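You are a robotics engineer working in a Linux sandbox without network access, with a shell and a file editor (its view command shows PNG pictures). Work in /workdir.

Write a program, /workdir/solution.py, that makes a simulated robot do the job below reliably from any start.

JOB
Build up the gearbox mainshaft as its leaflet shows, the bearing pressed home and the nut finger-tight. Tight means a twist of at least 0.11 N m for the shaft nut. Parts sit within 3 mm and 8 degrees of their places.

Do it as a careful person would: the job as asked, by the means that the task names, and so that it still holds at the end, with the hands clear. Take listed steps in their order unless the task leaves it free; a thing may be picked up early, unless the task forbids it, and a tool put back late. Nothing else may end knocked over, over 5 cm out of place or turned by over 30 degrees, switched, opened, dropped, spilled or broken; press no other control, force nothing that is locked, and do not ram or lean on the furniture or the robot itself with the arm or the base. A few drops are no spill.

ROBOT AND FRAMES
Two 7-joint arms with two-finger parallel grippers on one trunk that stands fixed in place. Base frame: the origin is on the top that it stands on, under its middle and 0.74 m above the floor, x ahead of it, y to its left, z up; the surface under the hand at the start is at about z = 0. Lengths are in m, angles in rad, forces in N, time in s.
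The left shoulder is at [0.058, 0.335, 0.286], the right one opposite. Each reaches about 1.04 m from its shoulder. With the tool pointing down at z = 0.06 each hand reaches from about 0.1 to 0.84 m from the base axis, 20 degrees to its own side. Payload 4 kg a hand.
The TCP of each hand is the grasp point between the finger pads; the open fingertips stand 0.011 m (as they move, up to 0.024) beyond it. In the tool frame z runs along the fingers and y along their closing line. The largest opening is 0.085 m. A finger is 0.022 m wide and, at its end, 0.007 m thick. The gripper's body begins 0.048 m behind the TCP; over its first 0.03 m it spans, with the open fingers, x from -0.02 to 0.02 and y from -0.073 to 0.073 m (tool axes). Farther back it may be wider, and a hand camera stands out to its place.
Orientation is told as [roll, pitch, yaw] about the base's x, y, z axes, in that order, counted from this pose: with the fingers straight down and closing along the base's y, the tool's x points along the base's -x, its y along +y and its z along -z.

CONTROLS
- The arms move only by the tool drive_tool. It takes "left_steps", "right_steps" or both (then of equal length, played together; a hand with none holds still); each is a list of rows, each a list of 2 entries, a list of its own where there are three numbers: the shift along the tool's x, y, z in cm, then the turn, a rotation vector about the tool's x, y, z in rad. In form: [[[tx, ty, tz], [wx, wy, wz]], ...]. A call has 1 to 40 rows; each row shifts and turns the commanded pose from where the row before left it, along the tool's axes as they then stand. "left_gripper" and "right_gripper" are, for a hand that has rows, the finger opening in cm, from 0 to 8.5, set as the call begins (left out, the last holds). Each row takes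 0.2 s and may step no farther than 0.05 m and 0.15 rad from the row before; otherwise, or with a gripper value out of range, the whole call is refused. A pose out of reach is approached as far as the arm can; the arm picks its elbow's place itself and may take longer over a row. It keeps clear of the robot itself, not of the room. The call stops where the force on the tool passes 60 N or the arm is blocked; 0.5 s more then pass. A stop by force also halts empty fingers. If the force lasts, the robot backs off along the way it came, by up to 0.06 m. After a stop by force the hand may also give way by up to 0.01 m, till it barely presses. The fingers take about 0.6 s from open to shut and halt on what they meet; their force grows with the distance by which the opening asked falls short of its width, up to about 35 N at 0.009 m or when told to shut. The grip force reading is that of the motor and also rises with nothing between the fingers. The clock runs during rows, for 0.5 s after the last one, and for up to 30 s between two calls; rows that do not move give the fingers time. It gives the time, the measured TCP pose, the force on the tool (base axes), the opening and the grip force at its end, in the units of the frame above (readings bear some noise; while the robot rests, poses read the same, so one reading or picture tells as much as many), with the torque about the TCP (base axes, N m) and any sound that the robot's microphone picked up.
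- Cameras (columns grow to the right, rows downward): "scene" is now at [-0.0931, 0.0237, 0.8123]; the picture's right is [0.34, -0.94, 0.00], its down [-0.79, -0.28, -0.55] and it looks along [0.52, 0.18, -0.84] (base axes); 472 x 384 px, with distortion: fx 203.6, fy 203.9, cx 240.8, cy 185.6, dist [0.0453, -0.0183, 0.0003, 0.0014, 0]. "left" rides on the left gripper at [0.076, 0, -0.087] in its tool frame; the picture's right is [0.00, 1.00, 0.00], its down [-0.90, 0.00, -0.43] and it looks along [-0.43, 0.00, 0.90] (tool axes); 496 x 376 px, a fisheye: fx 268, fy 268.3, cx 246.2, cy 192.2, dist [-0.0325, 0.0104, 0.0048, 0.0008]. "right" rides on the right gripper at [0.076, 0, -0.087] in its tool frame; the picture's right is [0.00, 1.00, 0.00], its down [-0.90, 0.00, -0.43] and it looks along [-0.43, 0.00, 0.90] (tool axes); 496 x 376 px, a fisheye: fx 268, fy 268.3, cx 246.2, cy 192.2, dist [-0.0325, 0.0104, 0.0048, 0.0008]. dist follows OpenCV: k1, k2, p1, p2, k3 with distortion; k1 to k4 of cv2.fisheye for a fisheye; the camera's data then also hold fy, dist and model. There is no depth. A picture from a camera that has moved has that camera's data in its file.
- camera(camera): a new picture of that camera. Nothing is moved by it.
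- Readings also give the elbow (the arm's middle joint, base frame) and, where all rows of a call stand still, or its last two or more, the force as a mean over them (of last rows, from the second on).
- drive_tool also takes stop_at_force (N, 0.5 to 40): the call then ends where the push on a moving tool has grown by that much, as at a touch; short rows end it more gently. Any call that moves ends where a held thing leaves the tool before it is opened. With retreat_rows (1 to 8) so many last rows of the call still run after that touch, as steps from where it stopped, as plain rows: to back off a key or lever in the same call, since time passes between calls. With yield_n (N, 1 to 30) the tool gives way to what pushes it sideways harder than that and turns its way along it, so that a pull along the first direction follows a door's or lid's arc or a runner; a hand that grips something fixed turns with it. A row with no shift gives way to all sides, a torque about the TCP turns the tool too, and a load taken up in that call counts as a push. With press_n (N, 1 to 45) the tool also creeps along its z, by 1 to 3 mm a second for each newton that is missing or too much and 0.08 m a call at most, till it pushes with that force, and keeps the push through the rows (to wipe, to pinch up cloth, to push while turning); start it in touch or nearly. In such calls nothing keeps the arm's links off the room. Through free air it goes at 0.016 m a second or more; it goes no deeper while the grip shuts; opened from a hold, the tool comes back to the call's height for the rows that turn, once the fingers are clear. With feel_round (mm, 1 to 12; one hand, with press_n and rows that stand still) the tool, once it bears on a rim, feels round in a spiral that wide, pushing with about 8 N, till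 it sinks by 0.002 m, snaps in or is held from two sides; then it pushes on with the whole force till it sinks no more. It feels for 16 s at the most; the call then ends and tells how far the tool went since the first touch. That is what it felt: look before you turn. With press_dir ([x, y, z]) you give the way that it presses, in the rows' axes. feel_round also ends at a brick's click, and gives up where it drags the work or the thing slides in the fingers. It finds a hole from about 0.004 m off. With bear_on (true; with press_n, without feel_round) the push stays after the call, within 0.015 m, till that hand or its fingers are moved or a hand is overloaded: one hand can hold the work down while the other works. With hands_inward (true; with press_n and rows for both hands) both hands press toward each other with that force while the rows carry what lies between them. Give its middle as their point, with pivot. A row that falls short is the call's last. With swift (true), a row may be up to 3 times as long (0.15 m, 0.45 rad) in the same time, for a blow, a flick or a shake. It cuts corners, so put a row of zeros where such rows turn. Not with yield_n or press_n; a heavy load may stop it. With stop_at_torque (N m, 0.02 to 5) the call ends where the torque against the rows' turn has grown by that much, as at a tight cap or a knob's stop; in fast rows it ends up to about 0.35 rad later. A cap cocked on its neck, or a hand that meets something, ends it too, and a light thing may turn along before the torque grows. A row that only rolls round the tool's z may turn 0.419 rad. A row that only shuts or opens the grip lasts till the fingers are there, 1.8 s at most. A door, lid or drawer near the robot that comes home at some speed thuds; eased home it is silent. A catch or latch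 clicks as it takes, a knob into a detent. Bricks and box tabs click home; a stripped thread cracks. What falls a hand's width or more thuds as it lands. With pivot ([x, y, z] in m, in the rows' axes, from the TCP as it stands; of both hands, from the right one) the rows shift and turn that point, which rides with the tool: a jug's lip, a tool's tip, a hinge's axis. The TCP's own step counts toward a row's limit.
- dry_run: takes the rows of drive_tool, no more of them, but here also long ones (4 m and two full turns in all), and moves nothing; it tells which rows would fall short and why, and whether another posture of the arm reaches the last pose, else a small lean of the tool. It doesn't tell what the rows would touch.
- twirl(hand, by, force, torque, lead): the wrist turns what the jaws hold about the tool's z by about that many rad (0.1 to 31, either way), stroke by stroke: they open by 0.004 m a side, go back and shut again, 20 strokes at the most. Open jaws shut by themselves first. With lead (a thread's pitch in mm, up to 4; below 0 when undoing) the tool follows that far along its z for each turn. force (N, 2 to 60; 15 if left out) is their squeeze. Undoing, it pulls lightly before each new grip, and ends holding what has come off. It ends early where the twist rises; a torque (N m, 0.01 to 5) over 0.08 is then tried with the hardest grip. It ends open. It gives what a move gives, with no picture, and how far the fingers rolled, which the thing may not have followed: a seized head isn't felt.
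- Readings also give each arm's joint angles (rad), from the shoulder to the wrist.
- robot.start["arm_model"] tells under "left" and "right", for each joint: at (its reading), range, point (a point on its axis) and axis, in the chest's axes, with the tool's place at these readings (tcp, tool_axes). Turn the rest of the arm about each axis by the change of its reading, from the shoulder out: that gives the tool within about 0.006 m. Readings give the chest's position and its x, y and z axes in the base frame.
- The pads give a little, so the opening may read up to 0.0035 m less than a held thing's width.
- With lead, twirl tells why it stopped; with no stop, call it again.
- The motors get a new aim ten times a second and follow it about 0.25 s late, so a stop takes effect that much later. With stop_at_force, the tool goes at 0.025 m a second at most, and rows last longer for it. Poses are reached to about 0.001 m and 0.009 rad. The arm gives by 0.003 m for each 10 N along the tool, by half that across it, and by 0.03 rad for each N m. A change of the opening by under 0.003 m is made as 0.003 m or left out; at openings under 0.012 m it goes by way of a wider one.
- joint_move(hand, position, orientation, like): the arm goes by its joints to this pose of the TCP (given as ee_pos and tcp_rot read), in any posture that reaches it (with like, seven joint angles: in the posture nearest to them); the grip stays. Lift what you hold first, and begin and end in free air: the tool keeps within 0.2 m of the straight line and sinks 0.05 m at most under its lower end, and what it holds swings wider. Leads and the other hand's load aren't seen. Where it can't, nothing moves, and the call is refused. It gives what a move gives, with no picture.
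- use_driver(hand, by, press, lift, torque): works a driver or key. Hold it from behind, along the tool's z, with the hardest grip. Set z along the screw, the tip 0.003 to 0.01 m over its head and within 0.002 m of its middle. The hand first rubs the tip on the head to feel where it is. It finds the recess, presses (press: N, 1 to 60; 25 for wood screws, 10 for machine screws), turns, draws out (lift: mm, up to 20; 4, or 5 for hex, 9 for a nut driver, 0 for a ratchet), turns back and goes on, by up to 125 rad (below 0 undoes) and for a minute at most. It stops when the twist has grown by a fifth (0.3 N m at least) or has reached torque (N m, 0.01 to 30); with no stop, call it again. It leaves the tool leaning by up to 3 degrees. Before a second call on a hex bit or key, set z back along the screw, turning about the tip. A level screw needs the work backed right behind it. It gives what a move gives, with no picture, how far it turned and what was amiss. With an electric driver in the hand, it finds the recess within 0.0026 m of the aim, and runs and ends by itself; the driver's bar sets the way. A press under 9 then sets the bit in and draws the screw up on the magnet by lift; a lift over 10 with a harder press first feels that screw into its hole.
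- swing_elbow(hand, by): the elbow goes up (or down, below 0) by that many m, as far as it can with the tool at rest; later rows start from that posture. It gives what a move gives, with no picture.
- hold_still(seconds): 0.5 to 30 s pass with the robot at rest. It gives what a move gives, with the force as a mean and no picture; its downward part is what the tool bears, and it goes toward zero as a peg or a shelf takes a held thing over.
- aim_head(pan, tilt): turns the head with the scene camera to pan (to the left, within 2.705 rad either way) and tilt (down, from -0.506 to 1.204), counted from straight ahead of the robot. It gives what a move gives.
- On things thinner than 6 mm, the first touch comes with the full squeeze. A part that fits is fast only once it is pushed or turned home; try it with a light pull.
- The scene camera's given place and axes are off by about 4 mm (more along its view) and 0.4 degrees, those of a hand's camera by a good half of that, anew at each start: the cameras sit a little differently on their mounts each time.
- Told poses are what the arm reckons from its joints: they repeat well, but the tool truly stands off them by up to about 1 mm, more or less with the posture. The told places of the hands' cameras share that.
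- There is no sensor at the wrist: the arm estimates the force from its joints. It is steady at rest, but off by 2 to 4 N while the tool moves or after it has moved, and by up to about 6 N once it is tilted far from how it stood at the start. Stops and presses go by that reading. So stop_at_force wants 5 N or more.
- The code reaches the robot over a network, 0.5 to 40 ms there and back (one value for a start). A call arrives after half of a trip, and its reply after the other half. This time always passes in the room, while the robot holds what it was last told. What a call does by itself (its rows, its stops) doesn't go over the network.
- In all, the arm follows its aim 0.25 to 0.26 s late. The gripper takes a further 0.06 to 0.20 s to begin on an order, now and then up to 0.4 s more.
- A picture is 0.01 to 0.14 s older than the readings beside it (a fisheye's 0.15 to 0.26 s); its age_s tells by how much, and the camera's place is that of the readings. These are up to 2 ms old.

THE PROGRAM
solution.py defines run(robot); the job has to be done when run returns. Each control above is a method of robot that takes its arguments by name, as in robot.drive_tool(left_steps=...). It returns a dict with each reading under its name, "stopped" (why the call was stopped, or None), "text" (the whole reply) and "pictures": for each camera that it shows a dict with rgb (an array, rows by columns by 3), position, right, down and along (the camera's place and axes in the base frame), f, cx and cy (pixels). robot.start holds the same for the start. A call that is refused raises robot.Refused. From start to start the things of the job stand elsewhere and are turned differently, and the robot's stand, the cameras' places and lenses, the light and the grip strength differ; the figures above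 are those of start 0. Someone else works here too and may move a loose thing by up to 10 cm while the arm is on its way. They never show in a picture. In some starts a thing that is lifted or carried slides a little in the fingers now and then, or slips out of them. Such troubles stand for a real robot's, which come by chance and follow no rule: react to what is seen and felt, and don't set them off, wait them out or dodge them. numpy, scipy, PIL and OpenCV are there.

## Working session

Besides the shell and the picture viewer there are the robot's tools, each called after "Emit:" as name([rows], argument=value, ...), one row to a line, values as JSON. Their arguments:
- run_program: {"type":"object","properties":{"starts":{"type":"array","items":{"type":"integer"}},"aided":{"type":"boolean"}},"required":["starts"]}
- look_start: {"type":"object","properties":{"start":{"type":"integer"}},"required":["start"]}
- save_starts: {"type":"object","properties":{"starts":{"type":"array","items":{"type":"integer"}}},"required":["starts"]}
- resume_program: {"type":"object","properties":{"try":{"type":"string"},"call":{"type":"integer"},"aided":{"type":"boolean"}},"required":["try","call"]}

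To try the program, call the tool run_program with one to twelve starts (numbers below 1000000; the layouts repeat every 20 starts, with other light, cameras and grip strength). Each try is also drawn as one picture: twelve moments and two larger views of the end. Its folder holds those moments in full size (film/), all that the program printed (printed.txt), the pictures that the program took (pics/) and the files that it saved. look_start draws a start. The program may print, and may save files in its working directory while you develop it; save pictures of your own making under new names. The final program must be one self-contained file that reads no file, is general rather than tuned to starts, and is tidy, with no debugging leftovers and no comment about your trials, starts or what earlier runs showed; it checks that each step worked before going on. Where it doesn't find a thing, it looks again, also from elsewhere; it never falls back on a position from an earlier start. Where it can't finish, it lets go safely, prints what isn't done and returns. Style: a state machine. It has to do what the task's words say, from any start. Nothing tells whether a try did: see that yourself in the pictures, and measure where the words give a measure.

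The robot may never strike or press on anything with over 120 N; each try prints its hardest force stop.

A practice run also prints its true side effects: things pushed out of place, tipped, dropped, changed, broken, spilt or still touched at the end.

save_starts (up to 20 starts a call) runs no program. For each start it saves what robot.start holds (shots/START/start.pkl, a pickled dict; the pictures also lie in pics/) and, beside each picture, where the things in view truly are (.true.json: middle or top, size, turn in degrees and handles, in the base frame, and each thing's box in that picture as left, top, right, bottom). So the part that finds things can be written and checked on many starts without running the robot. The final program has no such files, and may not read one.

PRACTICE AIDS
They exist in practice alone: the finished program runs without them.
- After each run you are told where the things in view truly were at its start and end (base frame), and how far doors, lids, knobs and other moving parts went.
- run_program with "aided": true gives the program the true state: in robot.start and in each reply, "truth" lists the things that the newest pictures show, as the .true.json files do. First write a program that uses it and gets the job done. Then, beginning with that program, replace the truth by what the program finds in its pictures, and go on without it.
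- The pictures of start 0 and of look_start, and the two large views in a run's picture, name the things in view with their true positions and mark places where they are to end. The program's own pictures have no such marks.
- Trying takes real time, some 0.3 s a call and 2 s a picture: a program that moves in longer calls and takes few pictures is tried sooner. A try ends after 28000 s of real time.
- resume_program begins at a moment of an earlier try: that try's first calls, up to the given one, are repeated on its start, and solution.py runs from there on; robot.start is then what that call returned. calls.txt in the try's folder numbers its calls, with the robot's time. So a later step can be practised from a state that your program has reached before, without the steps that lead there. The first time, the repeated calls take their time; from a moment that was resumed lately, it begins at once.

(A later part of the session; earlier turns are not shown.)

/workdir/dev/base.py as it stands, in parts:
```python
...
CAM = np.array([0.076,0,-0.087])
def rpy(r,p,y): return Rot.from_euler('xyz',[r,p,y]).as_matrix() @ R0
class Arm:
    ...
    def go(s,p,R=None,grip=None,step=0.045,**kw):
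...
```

Emit:
run_program(starts=[3], aided=true)

```text
start 3: the program ran to its end; ended at 27 s after 19 calls; force stops 0; side effects: none; picture: runs/003_start3/film.png
truly, at the start (base frame, m): thrust collar middle [0.358, 0.244, 0.015], turned -104.0 degrees; bronze bush middle [0.291, -0.085, 0.02], turned 156.0 degrees; large golden gear middle [0.194, 0.139, 0.019], turned -151.0 degrees; thrust collar middle [0.41, 0.223, 0.022], turned -90.0 degrees; double sliding gear middle [0.278, 0.34, 0.02], turned 5.0 degrees; thrust collar middle [0.358, -0.163, 0.015], turned -93.0 degrees; bronze bush middle [0.373, -0.054, 0.02], turned -53.0 degrees; black gear middle [0.143, -0.046, 0.014], turned -88.0 degrees; small splined gear middle [0.293, 0.185, 0.019], turned 47.0 degrees; thrust collar middle [0.41, -0.185, 0.022], turned -90.0 degrees; seal sleeve middle [0.297, -0.163, 0.017], turned -133.0 degrees; ball bearing middle [0.217, 0.261, 0.018], turned -148.0 degrees; shaft nut middle [0.313, -0.294, 0.006], turned 170.0 degrees; burnt armature middle [0.39, -0.304, 0.06], turned -90.0 degrees; mainshaft leaflet middle [0.571, -0.001, 0.133], turned -90.0 degrees; new armature middle [0.39, -0.376, 0.06], turned -90.0 degrees
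truly, at the end (base frame, m): thrust collar middle [0.358, 0.244, 0.015], turned -104.0 degrees; bronze bush middle [0.291, -0.085, 0.02], turned 156.0 degrees; large golden gear middle [0.194, 0.139, 0.019], turned -151.0 degrees; thrust collar middle [0.41, 0.223, 0.022], turned -90.0 degrees; double sliding gear middle [0.278, 0.34, 0.02], turned 5.0 degrees; thrust collar middle [0.358, -0.163, 0.015], turned -93.0 degrees; bronze bush middle [0.373, -0.054, 0.02], turned -53.0 degrees; black gear middle [0.143, -0.046, 0.014], turned -88.0 degrees; small splined gear middle [0.293, 0.185, 0.019], turned 47.0 degrees; thrust collar middle [0.41, -0.185, 0.022], turned -90.0 degrees; seal sleeve middle [0.297, -0.163, 0.017], turned -133.0 degrees; ball bearing middle [0.217, 0.261, 0.018], turned -148.0 degrees; shaft nut middle [0.313, -0.294, 0.006], turned 170.0 degrees; gearbox mainshaft middle [0.315, 0.05, 0.104], turned -90.0 degrees; mainshaft leaflet middle [0.571, -0.001, 0.133], turned -90.0 degrees; spark plug middle [0.437, 0.392, 0.048], turned -90.0 degrees
t: 3.5
left_ee_pos: [0.3501, 0.4002, 0.3498]
left_tcp_rot: [-0.003, -0.004, 0.0]
left_contact_force: [-0.1, 0.3, 0.2]
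left_torque: [-0.1, -0.11, -0.03]
left_finger_gap: 0.0853
left_grasp_force: 0.1
left_joint angles: [-1.618, 0.326, -1.74, 1.726, 0.319, 1.475, 2.978]
left_elbow: [0.041, 0.4582, 0.6858]
right_ee_pos: [0.4352, -0.1481, 0.3243]
right_tcp_rot: [0.0, 0.0, 0.0]
right_contact_force: [-0.2, -0.1, 0.1]
right_torque: [0.04, -0.03, 0.02]
right_finger_gap: 0.0853
right_grasp_force: 0.0
right_joint angles: [-0.054, 0.337, -0.707, 1.48, 0.218, 1.405, 2.48]
right_elbow: [0.195, -0.3441, 0.684]
left joints allow a turn about the tool's z of: [0.873, -6.283]
chest position: [-0.0, 0.0001, 0.2858]
chest axes: [[1.0, 0.0, 0.0], [0.0, 1.0, 0.0], [0.0, 0.0, 1.0]]
head pan, tilt: [0.15, 1.133]
dict_keys(['stopped', 'text', 't', 'left_ee_pos', 'left_tcp_rot', 'left_contact_force', 'left_torque', 'left_finger_gap', 'left_grasp_force', 'left_joint angles', 'left_elbow', 'right_ee_pos', 'right_tcp_rot', 'right_contact_force', 'right_torque', 'right_finger_gap', 'right_grasp_force', 'right_joint angles', 'right_elbow', "left joints allow a turn about the tool's z of", 'chest position', 'chest axes', 'head pan, tilt', 'truth', 'pictures']) dict_keys([])
taken
taken
taken
taken
taken
taken
taken
```

```bash
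cd /workdir; ls runs/003_start3 runs/003_start3/pics runs/003_start3/film; cat runs/003_start3/calls.txt | cut -c1-200; python3 -c "
from PIL import Image
import glob
fs=sorted(glob.glob('runs/003_start3/pics/*.png'))
fs=[f for f in fs if '/000' not in f]
print(fs)
W=Image.new('RGB',(496*4,376*2))
for i,f in enumerate(fs): W.paste(Image.open(f).rotate(180),((i%4)*496,(i//4)*376))
W.save('pics/m.png')
"
```

```text
runs/003_start3:
calls.txt
film
film.png
pics
printed.txt
solution.py

runs/003_start3/film:
00_0s.png
01_0s.png
02_5s.png
03_5s.png
04_12s.png
05_12s.png
06_19s.png
07_19s.png
08_27s.png
09_27s.png
10_27s.png
11_27s.png

runs/003_start3/pics:
000_left.json
000_left.png
000_right.json
000_right.png
000_scene.json
000_scene.png
004_right.json
004_right.png
006_right.json
006_right.png
008_right.json
008_right.png
010_right.json
010_right.png
014_right.json
014_right.png
016_right.json
016_right.png
023_left.json
023_left.png
1 3.5 s drive_tool
2 5.3 s drive_tool
3 5.3 s camera
4 7.2 s drive_tool
5 7.2 s camera
6 8.3 s drive_tool
7 8.3 s camera
8 9.5 s drive_tool
9 9.5 s camera
10 12.4 s drive_tool
11 14.5 s drive_tool
12 14.5 s camera
13 16.4 s drive_tool
14 16.4 s camera
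15 19.1 s drive_tool
16 20.8 s drive_tool
17 22.8 s drive_tool
18 26.9 s drive_tool
19 27.0 s camera
['runs/003_start3/pics/004_right.png', 'runs/003_start3/pics/006_right.png', 'runs/003_start3/pics/008_right.png', 'runs/003_start3/pics/010_right.png', 'runs/003_start3/pics/014_right.png', 'runs/003_start3/pics/016_right.png', 'runs/003_start3/pics/023_left.png']
```

View /workdir/pics/m.png

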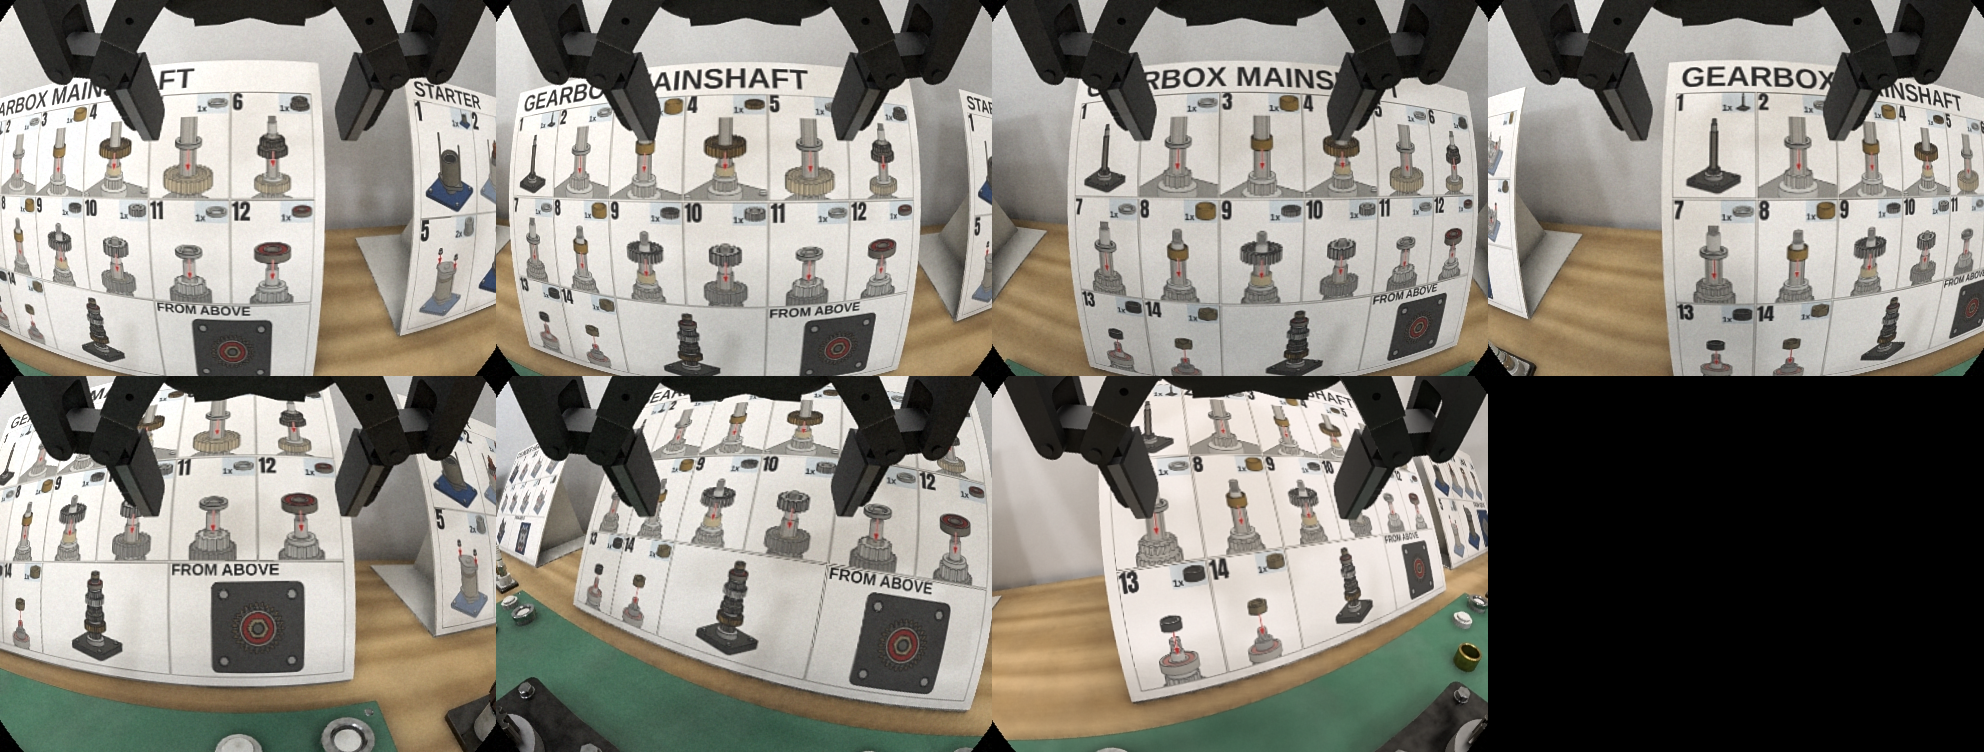

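View /workdir/runs/003_start3/film.png

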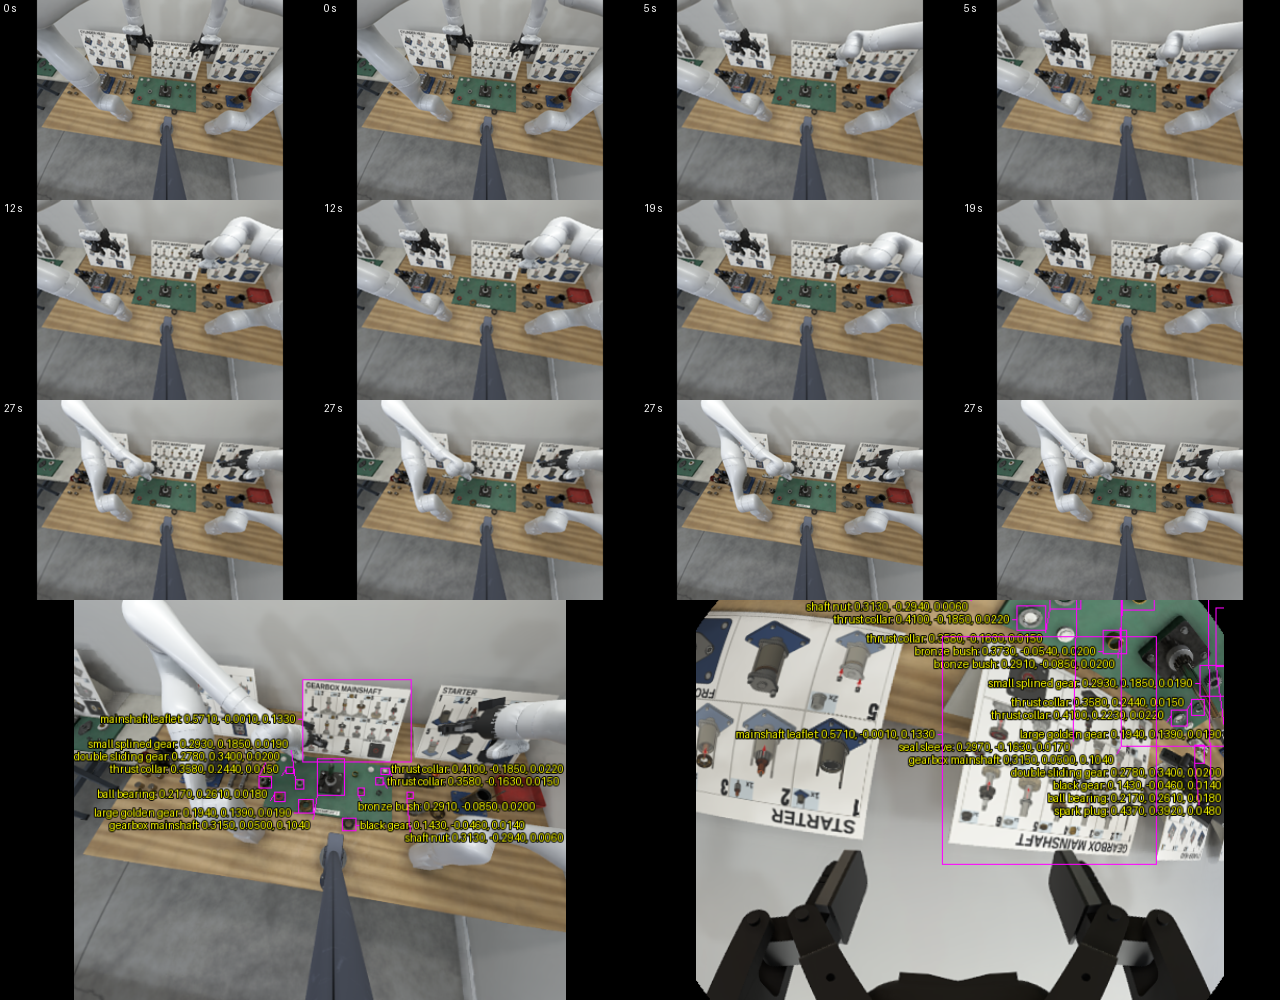

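```bash
cd /workdir; python3 -c "
from PIL import Image
P='runs/003_start3/pics/'
W=Image.new('RGB',(1900,1400))
def c(f,b,k): 
    im=Image.open(P+f).rotate(180).crop(b); return im.resize((im.width*k,im.height*k),Image.LANCZOS)
W.paste(c('004_right.png',(80,80,330,310),4),(0,0))
W.paste(c('008_right.png',(130,80,350,310),4),(1000,0))
W.paste(c('014_right.png',(50,160,330,310),3),(0,930))
W.paste(c('023_left.png',(110,160,420,320),3),(900,920))
W.save('pics/m.png')
"
```

```text
(no output)
```

View /workdir/pics/m.png

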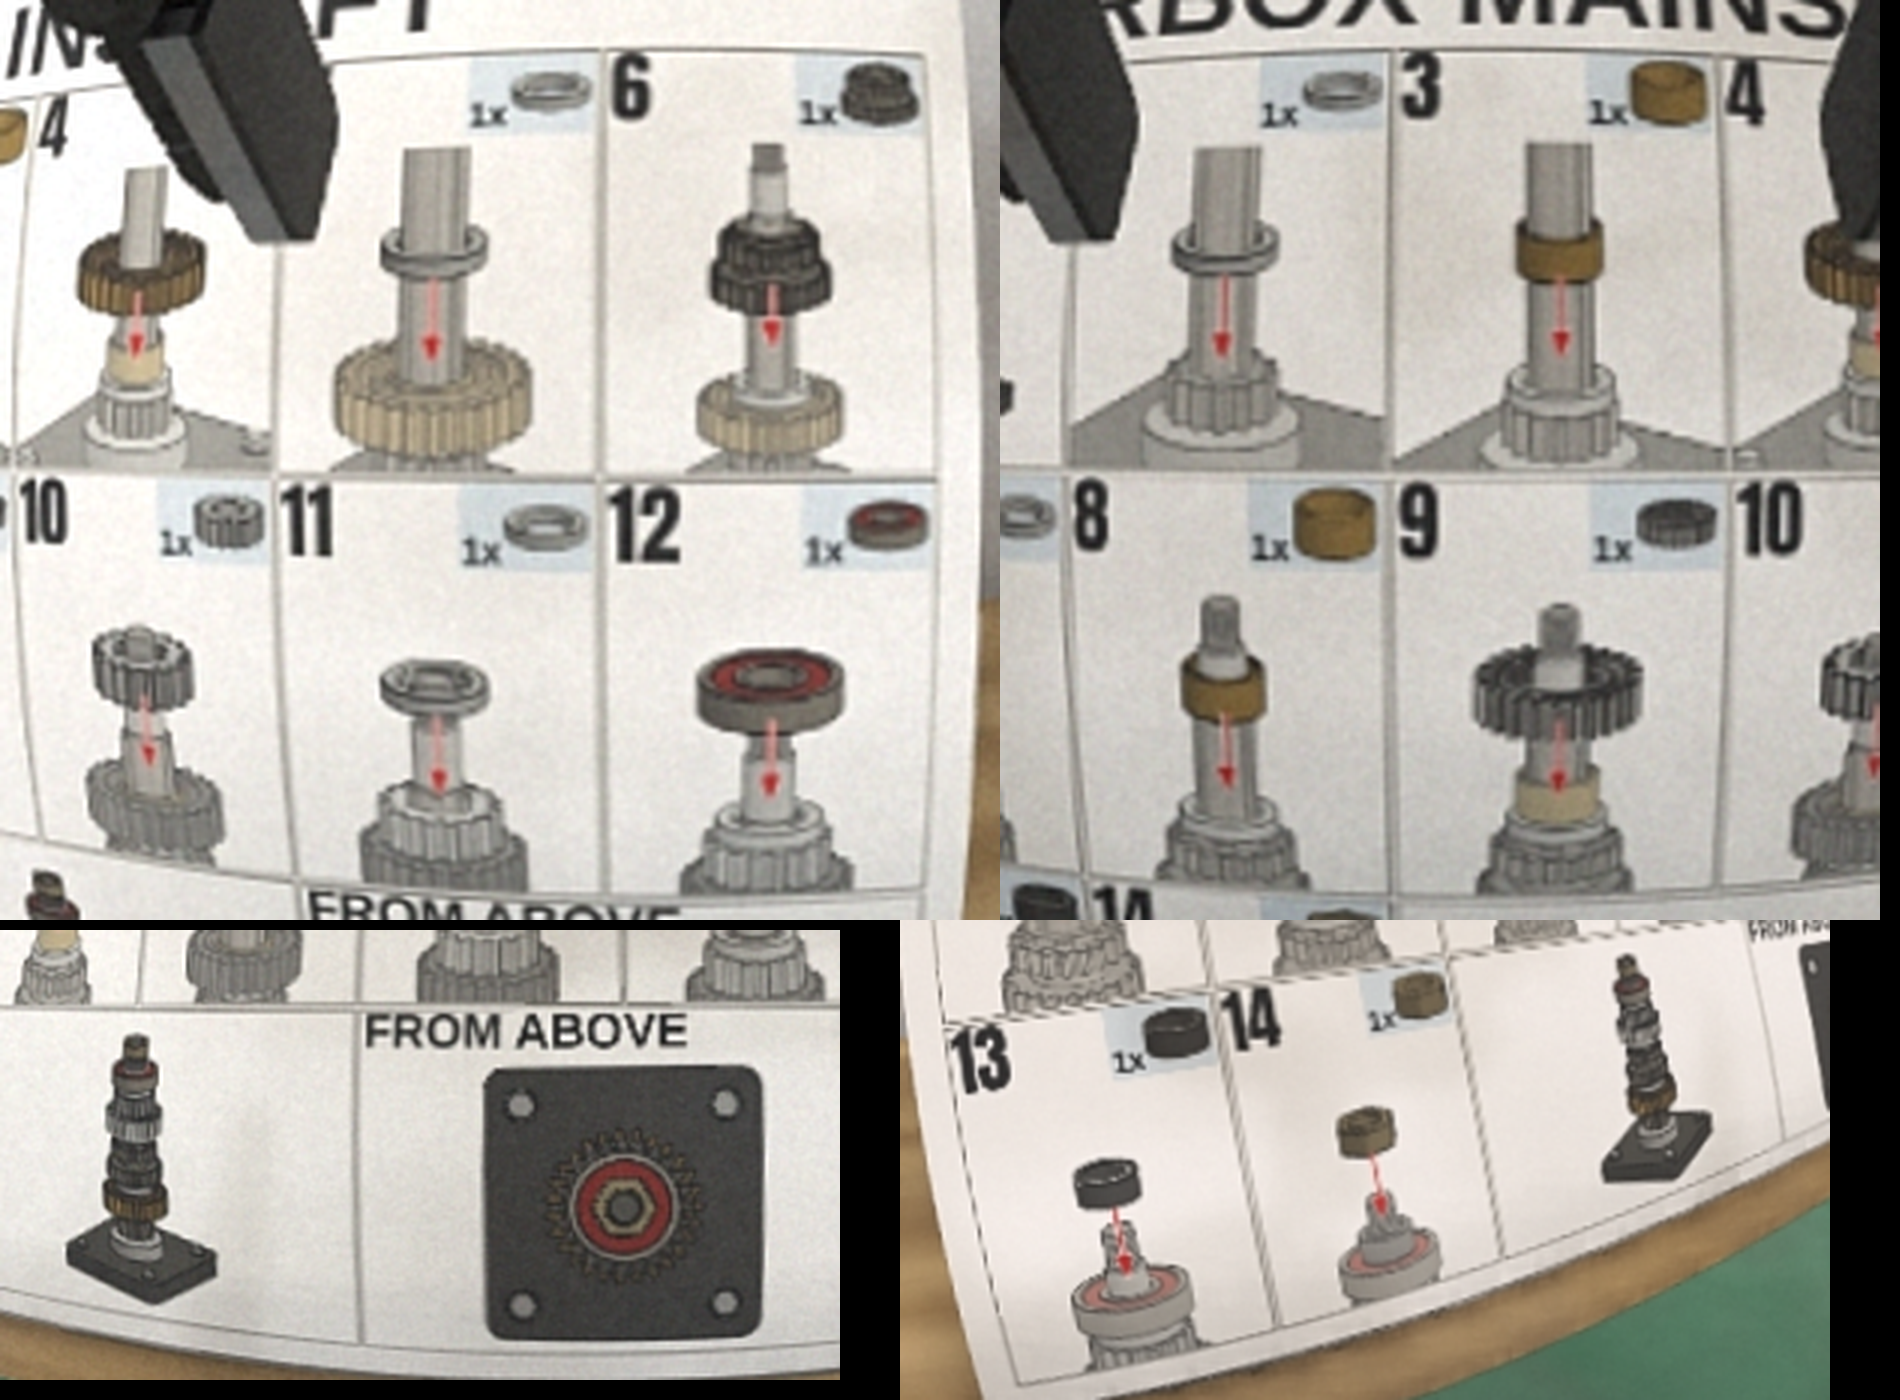

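```bash
cd /workdir; cat dev/base.py > solution.py; cat >> solution.py <<'E'
import time
def run(robot):
    L=Arm(robot,'left'); A=Arm(robot,'right')
    L.go([0.35,0.45,0.35])
    log=[]
    def snap(arm):
        t=time.time()
        r=robot.camera(camera=arm.side); log.append((arm.last,r))
        print(list(r.keys()), arm.last['text'].split('\n')[0], arm.p, arm.last['stopped'], time.time()-t)
    S=np.array([0.315,0.05,0.196])
    # camera straight over the shaft, optical axis vertical
    R=rpy(0,0.445,0)
    A.go(np.array([0.30,0.05,0.36])-R@CAM,R); snap(A)
    A.go(np.array([0.315,0.05,0.27])-R@CAM,R); snap(A)
    A.go(np.array([0.315,0.05,0.45])-R@CAM,R); snap(A)
    # side views of the shaft
    R=rpy(0,-0.9,np.pi/2)
    A.go([0.315,-0.12,0.30],R)
    A.go(np.array([0.315,-0.10,0.19])-R@CAM,R); snap(A)
    A.go(np.array([0.315,-0.10,0.12])-R@CAM,R); snap(A)
    A.go([0.315,-0.12,0.30],R)
    R=rpy(0,0.2,0)
    A.go([0.315,-0.12,0.30],R)
    for p in ([0.36,-0.165],[0.29,-0.12],[0.37,-0.06],[0.30,-0.28],[0.15,-0.046]):
        A.go(np.array([p[0]-0.015,p[1],0.16])-R@CAM,R); snap(A)
    A.go([0.3,-0.2,0.35],R)
    L.go([0.3,0.3,0.3],R)
    for p in ([0.278,0.34],[0.217,0.261],[0.38,0.235],[0.293,0.185],[0.194,0.139]):
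        L.go(np.array([p[0]-0.015,p[1],0.175])-R@CAM,R); snap(L)
    pickle.dump(log,open('log.pkl','wb'))
E
```

```text
(no output)
```

Emit:
run_program(starts=[3], aided=true)

```text
start 3: the program ran to its end; ended at 43 s after 36 calls; force stops 0; side effects: none; picture: runs/004_start3/film.png
truly, at the start (base frame, m): thrust collar middle [0.358, 0.244, 0.015], turned -104.0 degrees; bronze bush middle [0.291, -0.085, 0.02], turned 156.0 degrees; large golden gear middle [0.194, 0.139, 0.019], turned -151.0 degrees; thrust collar middle [0.41, 0.223, 0.022], turned -90.0 degrees; double sliding gear middle [0.278, 0.34, 0.02], turned 5.0 degrees; thrust collar middle [0.358, -0.163, 0.015], turned -93.0 degrees; bronze bush middle [0.373, -0.054, 0.02], turned -53.0 degrees; black gear middle [0.143, -0.046, 0.014], turned -88.0 degrees; small splined gear middle [0.293, 0.185, 0.019], turned 47.0 degrees; thrust collar middle [0.41, -0.185, 0.022], turned -90.0 degrees; seal sleeve middle [0.297, -0.163, 0.017], turned -133.0 degrees; ball bearing middle [0.217, 0.261, 0.018], turned -148.0 degrees; shaft nut middle [0.313, -0.294, 0.006], turned 170.0 degrees; burnt armature middle [0.39, -0.304, 0.06], turned -90.0 degrees; mainshaft leaflet middle [0.571, -0.001, 0.133], turned -90.0 degrees; new armature middle [0.39, -0.376, 0.06], turned -90.0 degrees
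truly, at the end (base frame, m): thrust collar middle [0.358, 0.244, 0.015], turned -104.0 degrees; bronze bush middle [0.291, -0.085, 0.02], turned 156.0 degrees; large golden gear middle [0.194, 0.139, 0.019], turned -151.0 degrees; thrust collar middle [0.41, 0.223, 0.022], turned -90.0 degrees; double sliding gear middle [0.278, 0.34, 0.02], turned 5.0 degrees; thrust collar middle [0.358, -0.163, 0.015], turned -93.0 degrees; bronze bush middle [0.373, -0.054, 0.02], turned -53.0 degrees; black gear middle [0.143, -0.046, 0.014], turned -88.0 degrees; small splined gear middle [0.293, 0.185, 0.019], turned 47.0 degrees; thrust collar middle [0.41, -0.185, 0.022], turned -90.0 degrees; seal sleeve middle [0.297, -0.163, 0.017], turned -133.0 degrees; ball bearing middle [0.217, 0.261, 0.018], turned -148.0 degrees; shaft nut middle [0.313, -0.294, 0.006], turned 170.0 degrees; gearbox mainshaft middle [0.315, 0.05, 0.104], turned -90.0 degrees; carrier nut middle [0.25, 0.38, 0.006], turned -90.0 degrees; carrier nut middle [0.36, 0.38, 0.006], turned -90.0 degrees
['stopped', 'text', 'taken', 'truth', 'pictures'] t: 5.8 [0.3315 0.0488 0.25  ] None 1.0910248756408691
['stopped', 'text', 'taken', 'truth', 'pictures'] t: 7.8 [0.3462 0.0516 0.1588] None 0.9330618381500244
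['stopped', 'text', 'taken', 'truth', 'pictures'] t: 9.8 [0.3463 0.0506 0.3376] None 0.7663376331329346
['stopped', 'text', 'taken', 'truth', 'pictures'] t: 16.3 [0.3164 0.0142 0.1947] None 0.9606029987335205
['stopped', 'text', 'taken', 'truth', 'pictures'] t: 17.3 [0.3146 0.0156 0.1257] None 0.7345993518829346
['stopped', 'text', 'taken', 'truth', 'pictures'] t: 23.9 [ 0.4016 -0.1655  0.0583] None 0.6675014495849609
['stopped', 'text', 'taken', 'truth', 'pictures'] t: 24.9 [ 0.3323 -0.1207  0.0604] None 0.6561660766601562
['stopped', 'text', 'taken', 'truth', 'pictures'] t: 26.0 [ 0.4114 -0.059   0.0595] None 0.805039644241333
['stopped', 'text', 'taken', 'truth', 'pictures'] t: 27.8 [ 0.3424 -0.2801  0.0601] None 1.0389010906219482
['stopped', 'text', 'taken', 'truth', 'pictures'] t: 29.7 [ 0.1933 -0.0445  0.0599] None 0.7937438488006592
['stopped', 'text', 'taken', 'truth', 'pictures'] t: 35.8 [0.3209 0.3412 0.0752] None 0.9098343849182129
['stopped', 'text', 'taken', 'truth', 'pictures'] t: 37.7 [0.2597 0.2591 0.0751] None 0.8629708290100098
['stopped', 'text', 'taken', 'truth', 'pictures'] t: 39.9 [0.4226 0.2352 0.0746] None 1.2568950653076172
['stopped', 'text', 'taken', 'truth', 'pictures'] t: 41.2 [0.3344 0.1853 0.0746] None 0.8001260757446289
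['stopped', 'text', 'taken', 'truth', 'pictures'] t: 43.1 [0.2372 0.1383 0.0747] None 0.9230892658233643
```

```bash
cd /workdir; cat > dev/mont.py <<'E'
import sys,glob
from PIL import Image, ImageDraw
def mont(fs,out,cols=4,k=1,crop=None):
    ims=[Image.open(f).convert('RGB') for f in fs]
    if crop: ims=[i.crop(crop) for i in ims]
    ims=[i.resize((int(i.width*k),int(i.height*k)),Image.LANCZOS) for i in ims]
    w=max(i.width for i in ims);h=max(i.height for i in ims)
    W=Image.new('RGB',(w*cols,h*((len(ims)+cols-1)//cols)))
    for n,i in enumerate(ims):
        ImageDraw.Draw(i).text((3,3),fs[n].split('/')[-1],fill=(255,255,0))
        W.paste(i,((n%cols)*w,(n//cols)*h))
    W.save(out)
if __name__=='__main__':
    run=sys.argv[1]; a=int(sys.argv[2]); b=int(sys.argv[3]); cols=int(sys.argv[4]); k=float(sys.argv[5])
    crop=tuple(map(int,sys.argv[6].split(','))) if len(sys.argv)>6 else None
    fs=[f for f in sorted(glob.glob(f'runs/{run}*/pics/*.png')) if '/000_' not in f]
    print(len(fs)); mont(fs[a:b],'pics/m.png',cols,k,crop)
E
python3 dev/mont.py 004 0 6 3 1.3; cp pics/m.png pics/m1.png;  python3 dev/mont.py 004 5 15 4 1.6 100,60,400,300
```

```text
15
15
```

View /workdir/pics/m1.png

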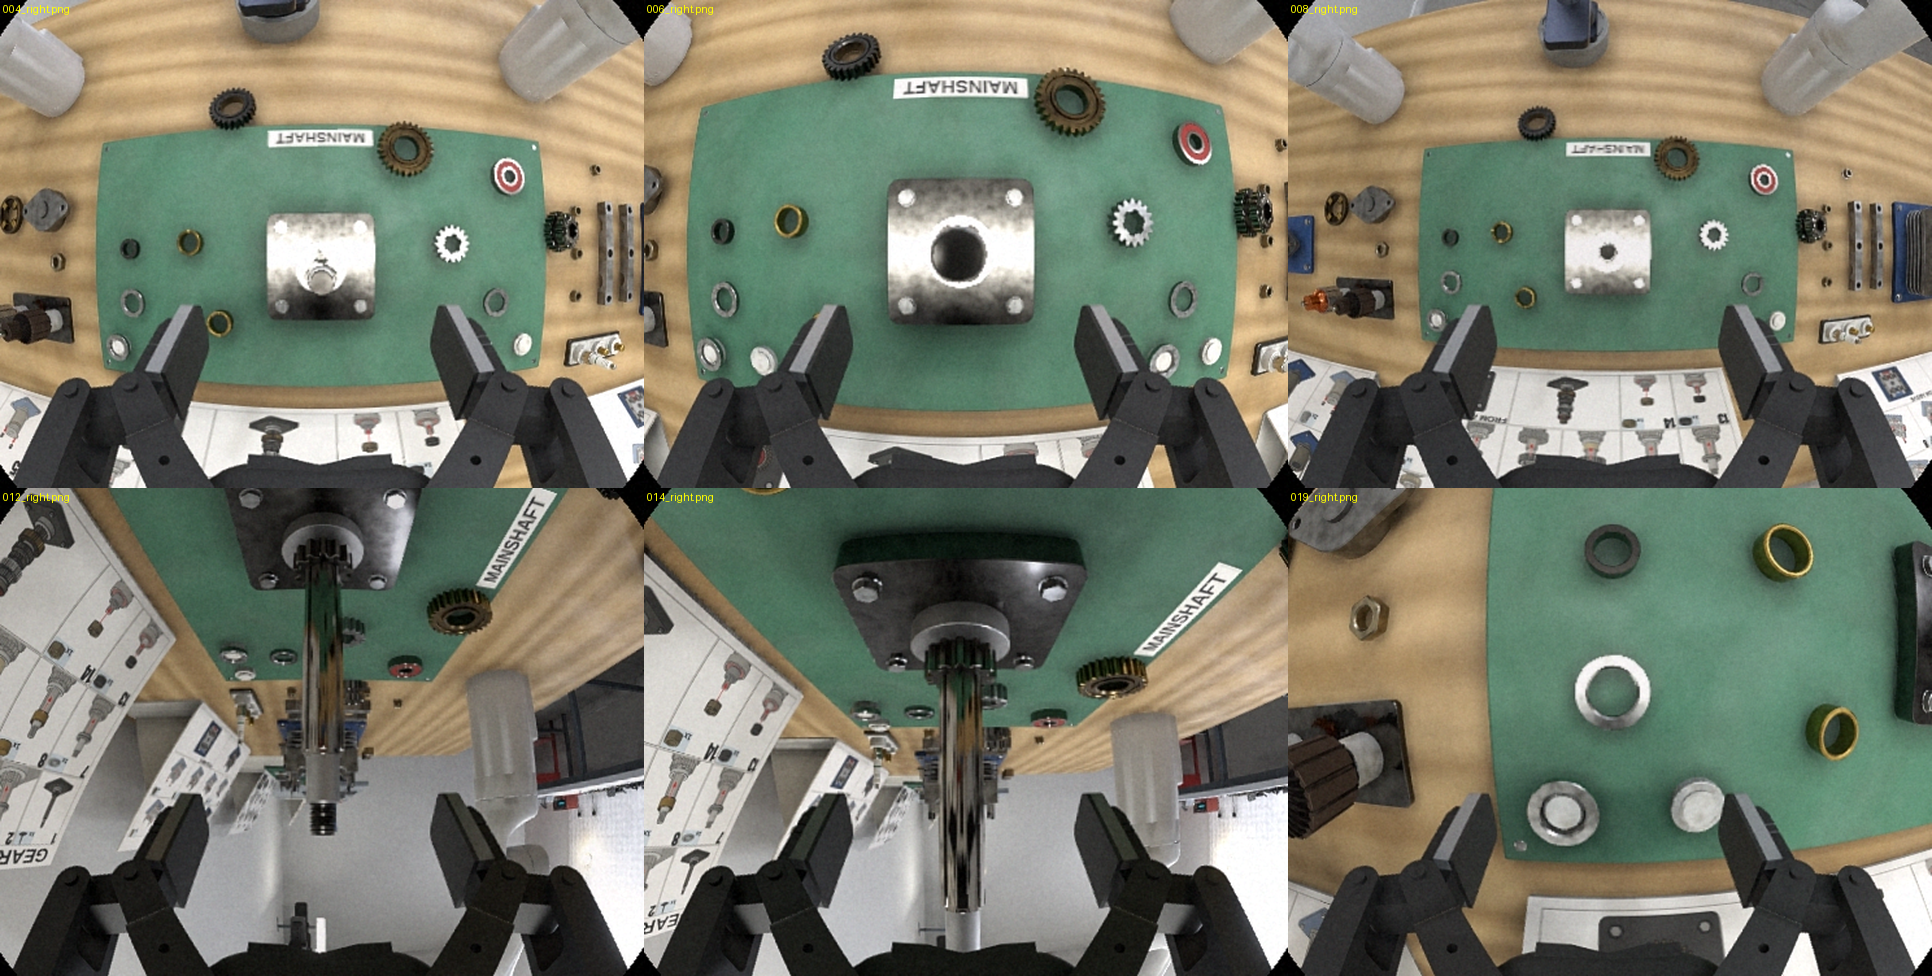

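View /workdir/pics/m.png

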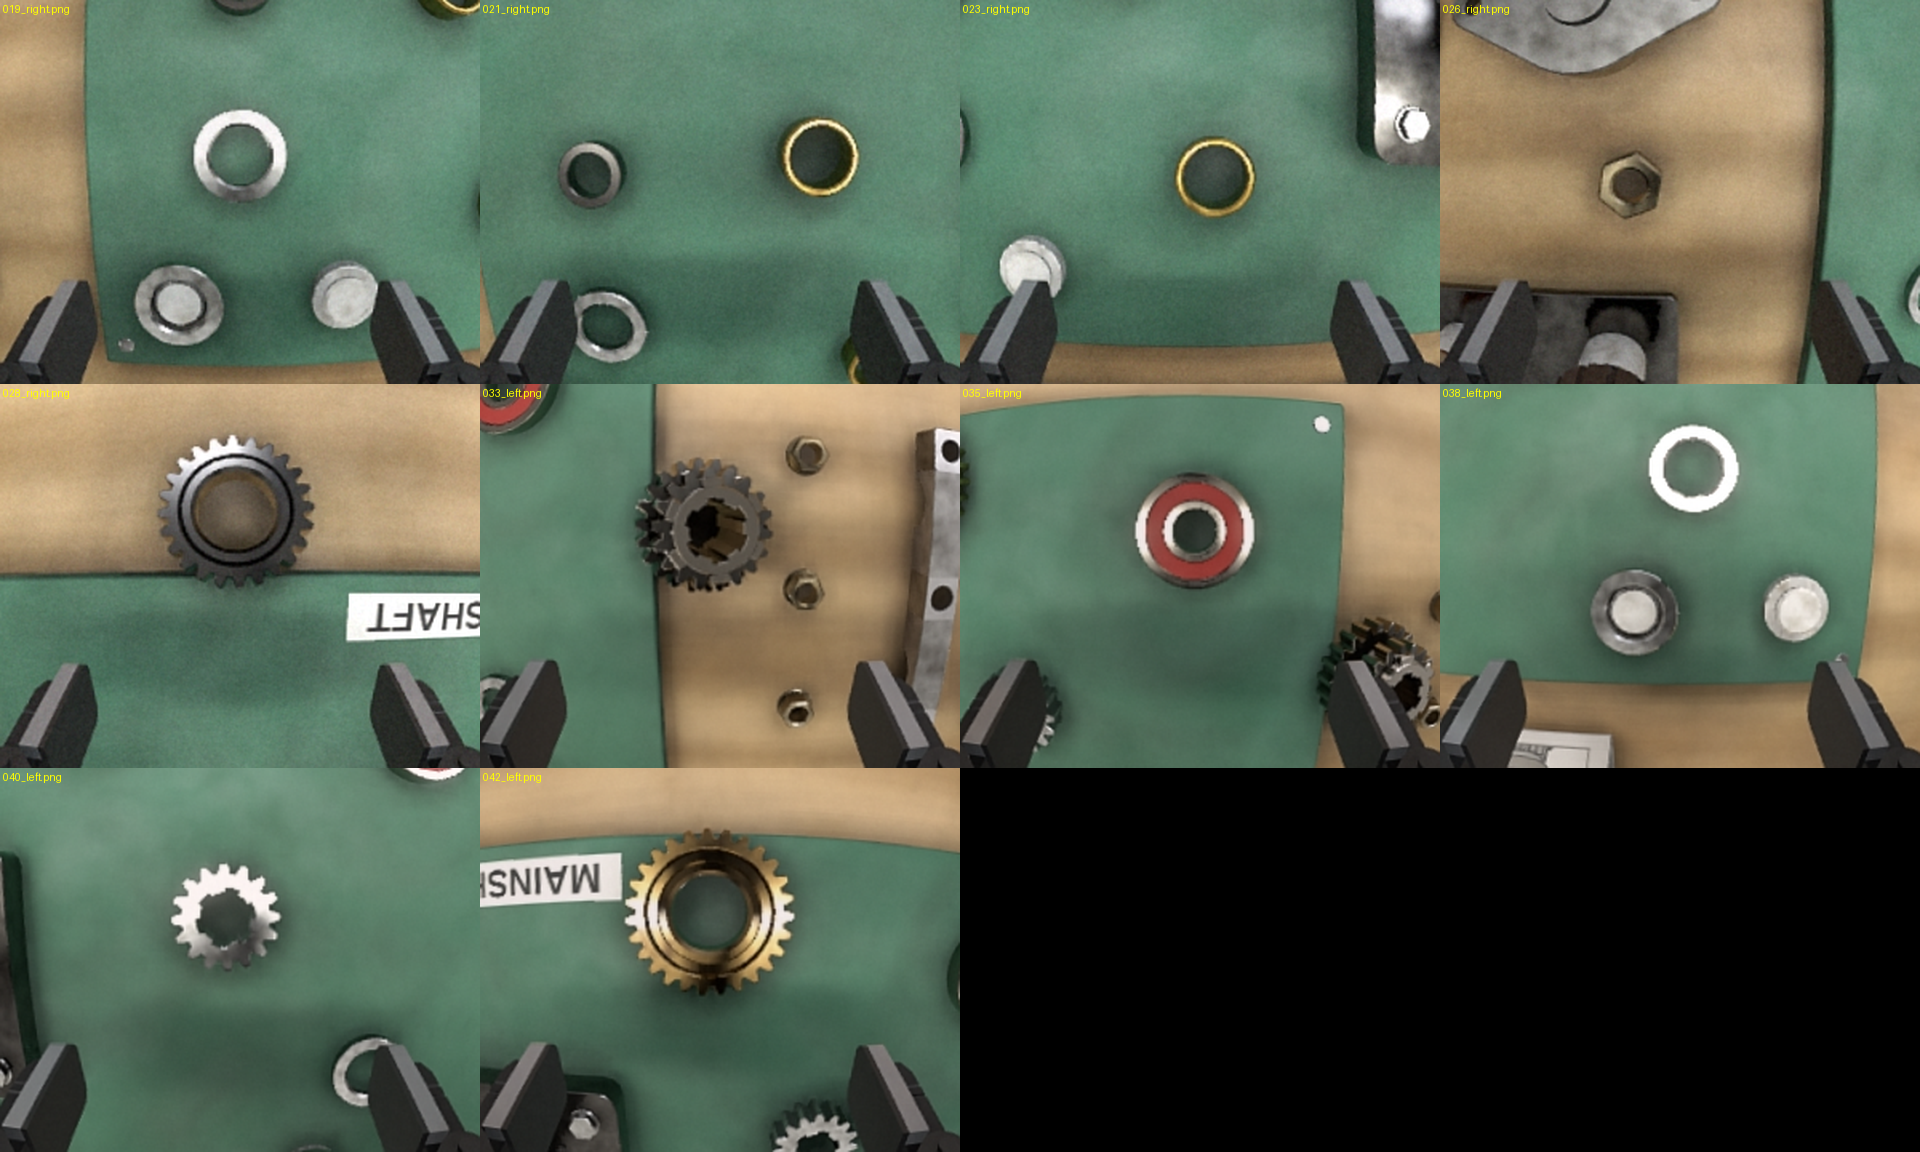

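```bash
cd /workdir; cat > dev/geo.py <<'E'
import numpy as np, cv2, json
from PIL import Image
class Pic:
    def __init__(s,d):
        s.rgb=np.asarray(d['rgb']); s.o=np.array(d['position'],float)
        M=np.array([d['right'],d['down'],d['along']],float).T
        u,_,vt=np.linalg.svd(M); s.R=u@vt
        s.f=np.array([d['f'],d.get('fy',d['f'])]); s.c=np.array([d['cx'],d['cy']]); s.k=np.array(d['dist']); s.model=d['model']
    @staticmethod
    def load(path):
        d=json.load(open(path[:-4]+'.json')); d['rgb']=np.array(Image.open(path).convert('RGB')); return Pic(d)
    def project(s,P):
        q=(np.asarray(P,float)-s.o)@s.R
        if s.model=='fisheye':
            r=np.hypot(q[...,0],q[...,1]); t=np.arctan2(r,q[...,2]); t2=t*t; k=s.k
            td=t*(1+t2*(k[0]+t2*(k[1]+t2*(k[2]+t2*k[3]))))
            return q[...,:2]*(td/np.maximum(r,1e-12))[...,None]*s.f+s.c
        x=q[...,0]/q[...,2]; y=q[...,1]/q[...,2]; r2=x*x+y*y; k=s.k
        g=1+r2*(k[0]+r2*(k[1]+r2*k[4]))
        return np.stack([x*g+2*k[2]*x*y+k[3]*(r2+2*x*x), y*g+k[2]*(r2+2*y*y)+2*k[3]*x*y],-1)*s.f+s.c
    def ray(s,uv):
        m=(np.asarray(uv,float)-s.c)/s.f; td=np.linalg.norm(m,axis=-1); t=td.copy(); k=s.k
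        for _ in range(8):
            t2=t*t; t=td/(1+t2*(k[0]+t2*(k[1]+t2*(k[2]+t2*k[3]))))
        d=np.concatenate([m*(np.sin(t)/np.maximum(td,1e-12))[...,None],np.cos(t)[...,None]],-1)
        return d@s.R.T
    def hit(s,uv,z):
        d=s.ray(uv); return s.o+d*((z-s.o[2])/d[...,2])[...,None]
    def sample(s,P,interp=cv2.INTER_CUBIC):
        uv=s.project(P).astype(np.float32)
        return cv2.remap(s.rgb,uv[...,0],uv[...,1],interp)
    def plane(s,c,ex,ey,nx,ny,res):
        a=(np.arange(nx)-(nx-1)/2)*res; b=(np.arange(ny)-(ny-1)/2)*res
        P=np.array(c)+a[None,:,None]*np.array(ex)+b[:,None,None]*np.array(ey)
        return s.sample(P)
E
cat > /tmp/a.py <<'E'
import sys; sys.path.insert(0,'dev')
from geo import *
out=[]
for n in ('012','014'):
    p=Pic.load(f'runs/004_start3/pics/{n}_right.png')
    im=p.plane([0.315,0.05,0.11],[1,0,0],[0,0,-1],400,1100,0.0002).copy()
    for z in range(0,220,10):
        y=int(round(549.5-(z/1000-0.11)/0.0002)); cv2.line(im,(0,y),(100,y),(255,255,0),1); cv2.putText(im,str(z),(0,y-2),0,0.5,(255,255,0))
    for x in range(-30,31,5):
        cv2.line(im,(int(200+x*5),0),(int(200+x*5),30),(255,0,0),1)
    out.append(im)
p=Pic.load(f'runs/004_start3/pics/040_left.png')
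a=p.plane([0.293,0.185,0.026],[0,1,0],[1,0,0],550,550,0.0001)
p=Pic.load(f'runs/004_start3/pics/033_left.png')
b=p.plane([0.278,0.345,0.037],[0,1,0],[1,0,0],550,550,0.0001)
out.append(np.vstack([a,b]))
p=Pic.load(f'runs/004_start3/pics/038_left.png')
a=p.plane([0.358,0.244,0.018],[0,1,0],[1,0,0],550,550,0.0001)
p=Pic.load(f'runs/004_start3/pics/004_right.png')
b=p.plane([0.315,0.05,0.16],[0,1,0],[1,0,0],550,550,0.0001)
out.append(np.vstack([a,b]))
Image.fromarray(np.hstack(out)).save('pics/m.png')
E
python3 /tmp/a.py
```

```text
(no output)
```

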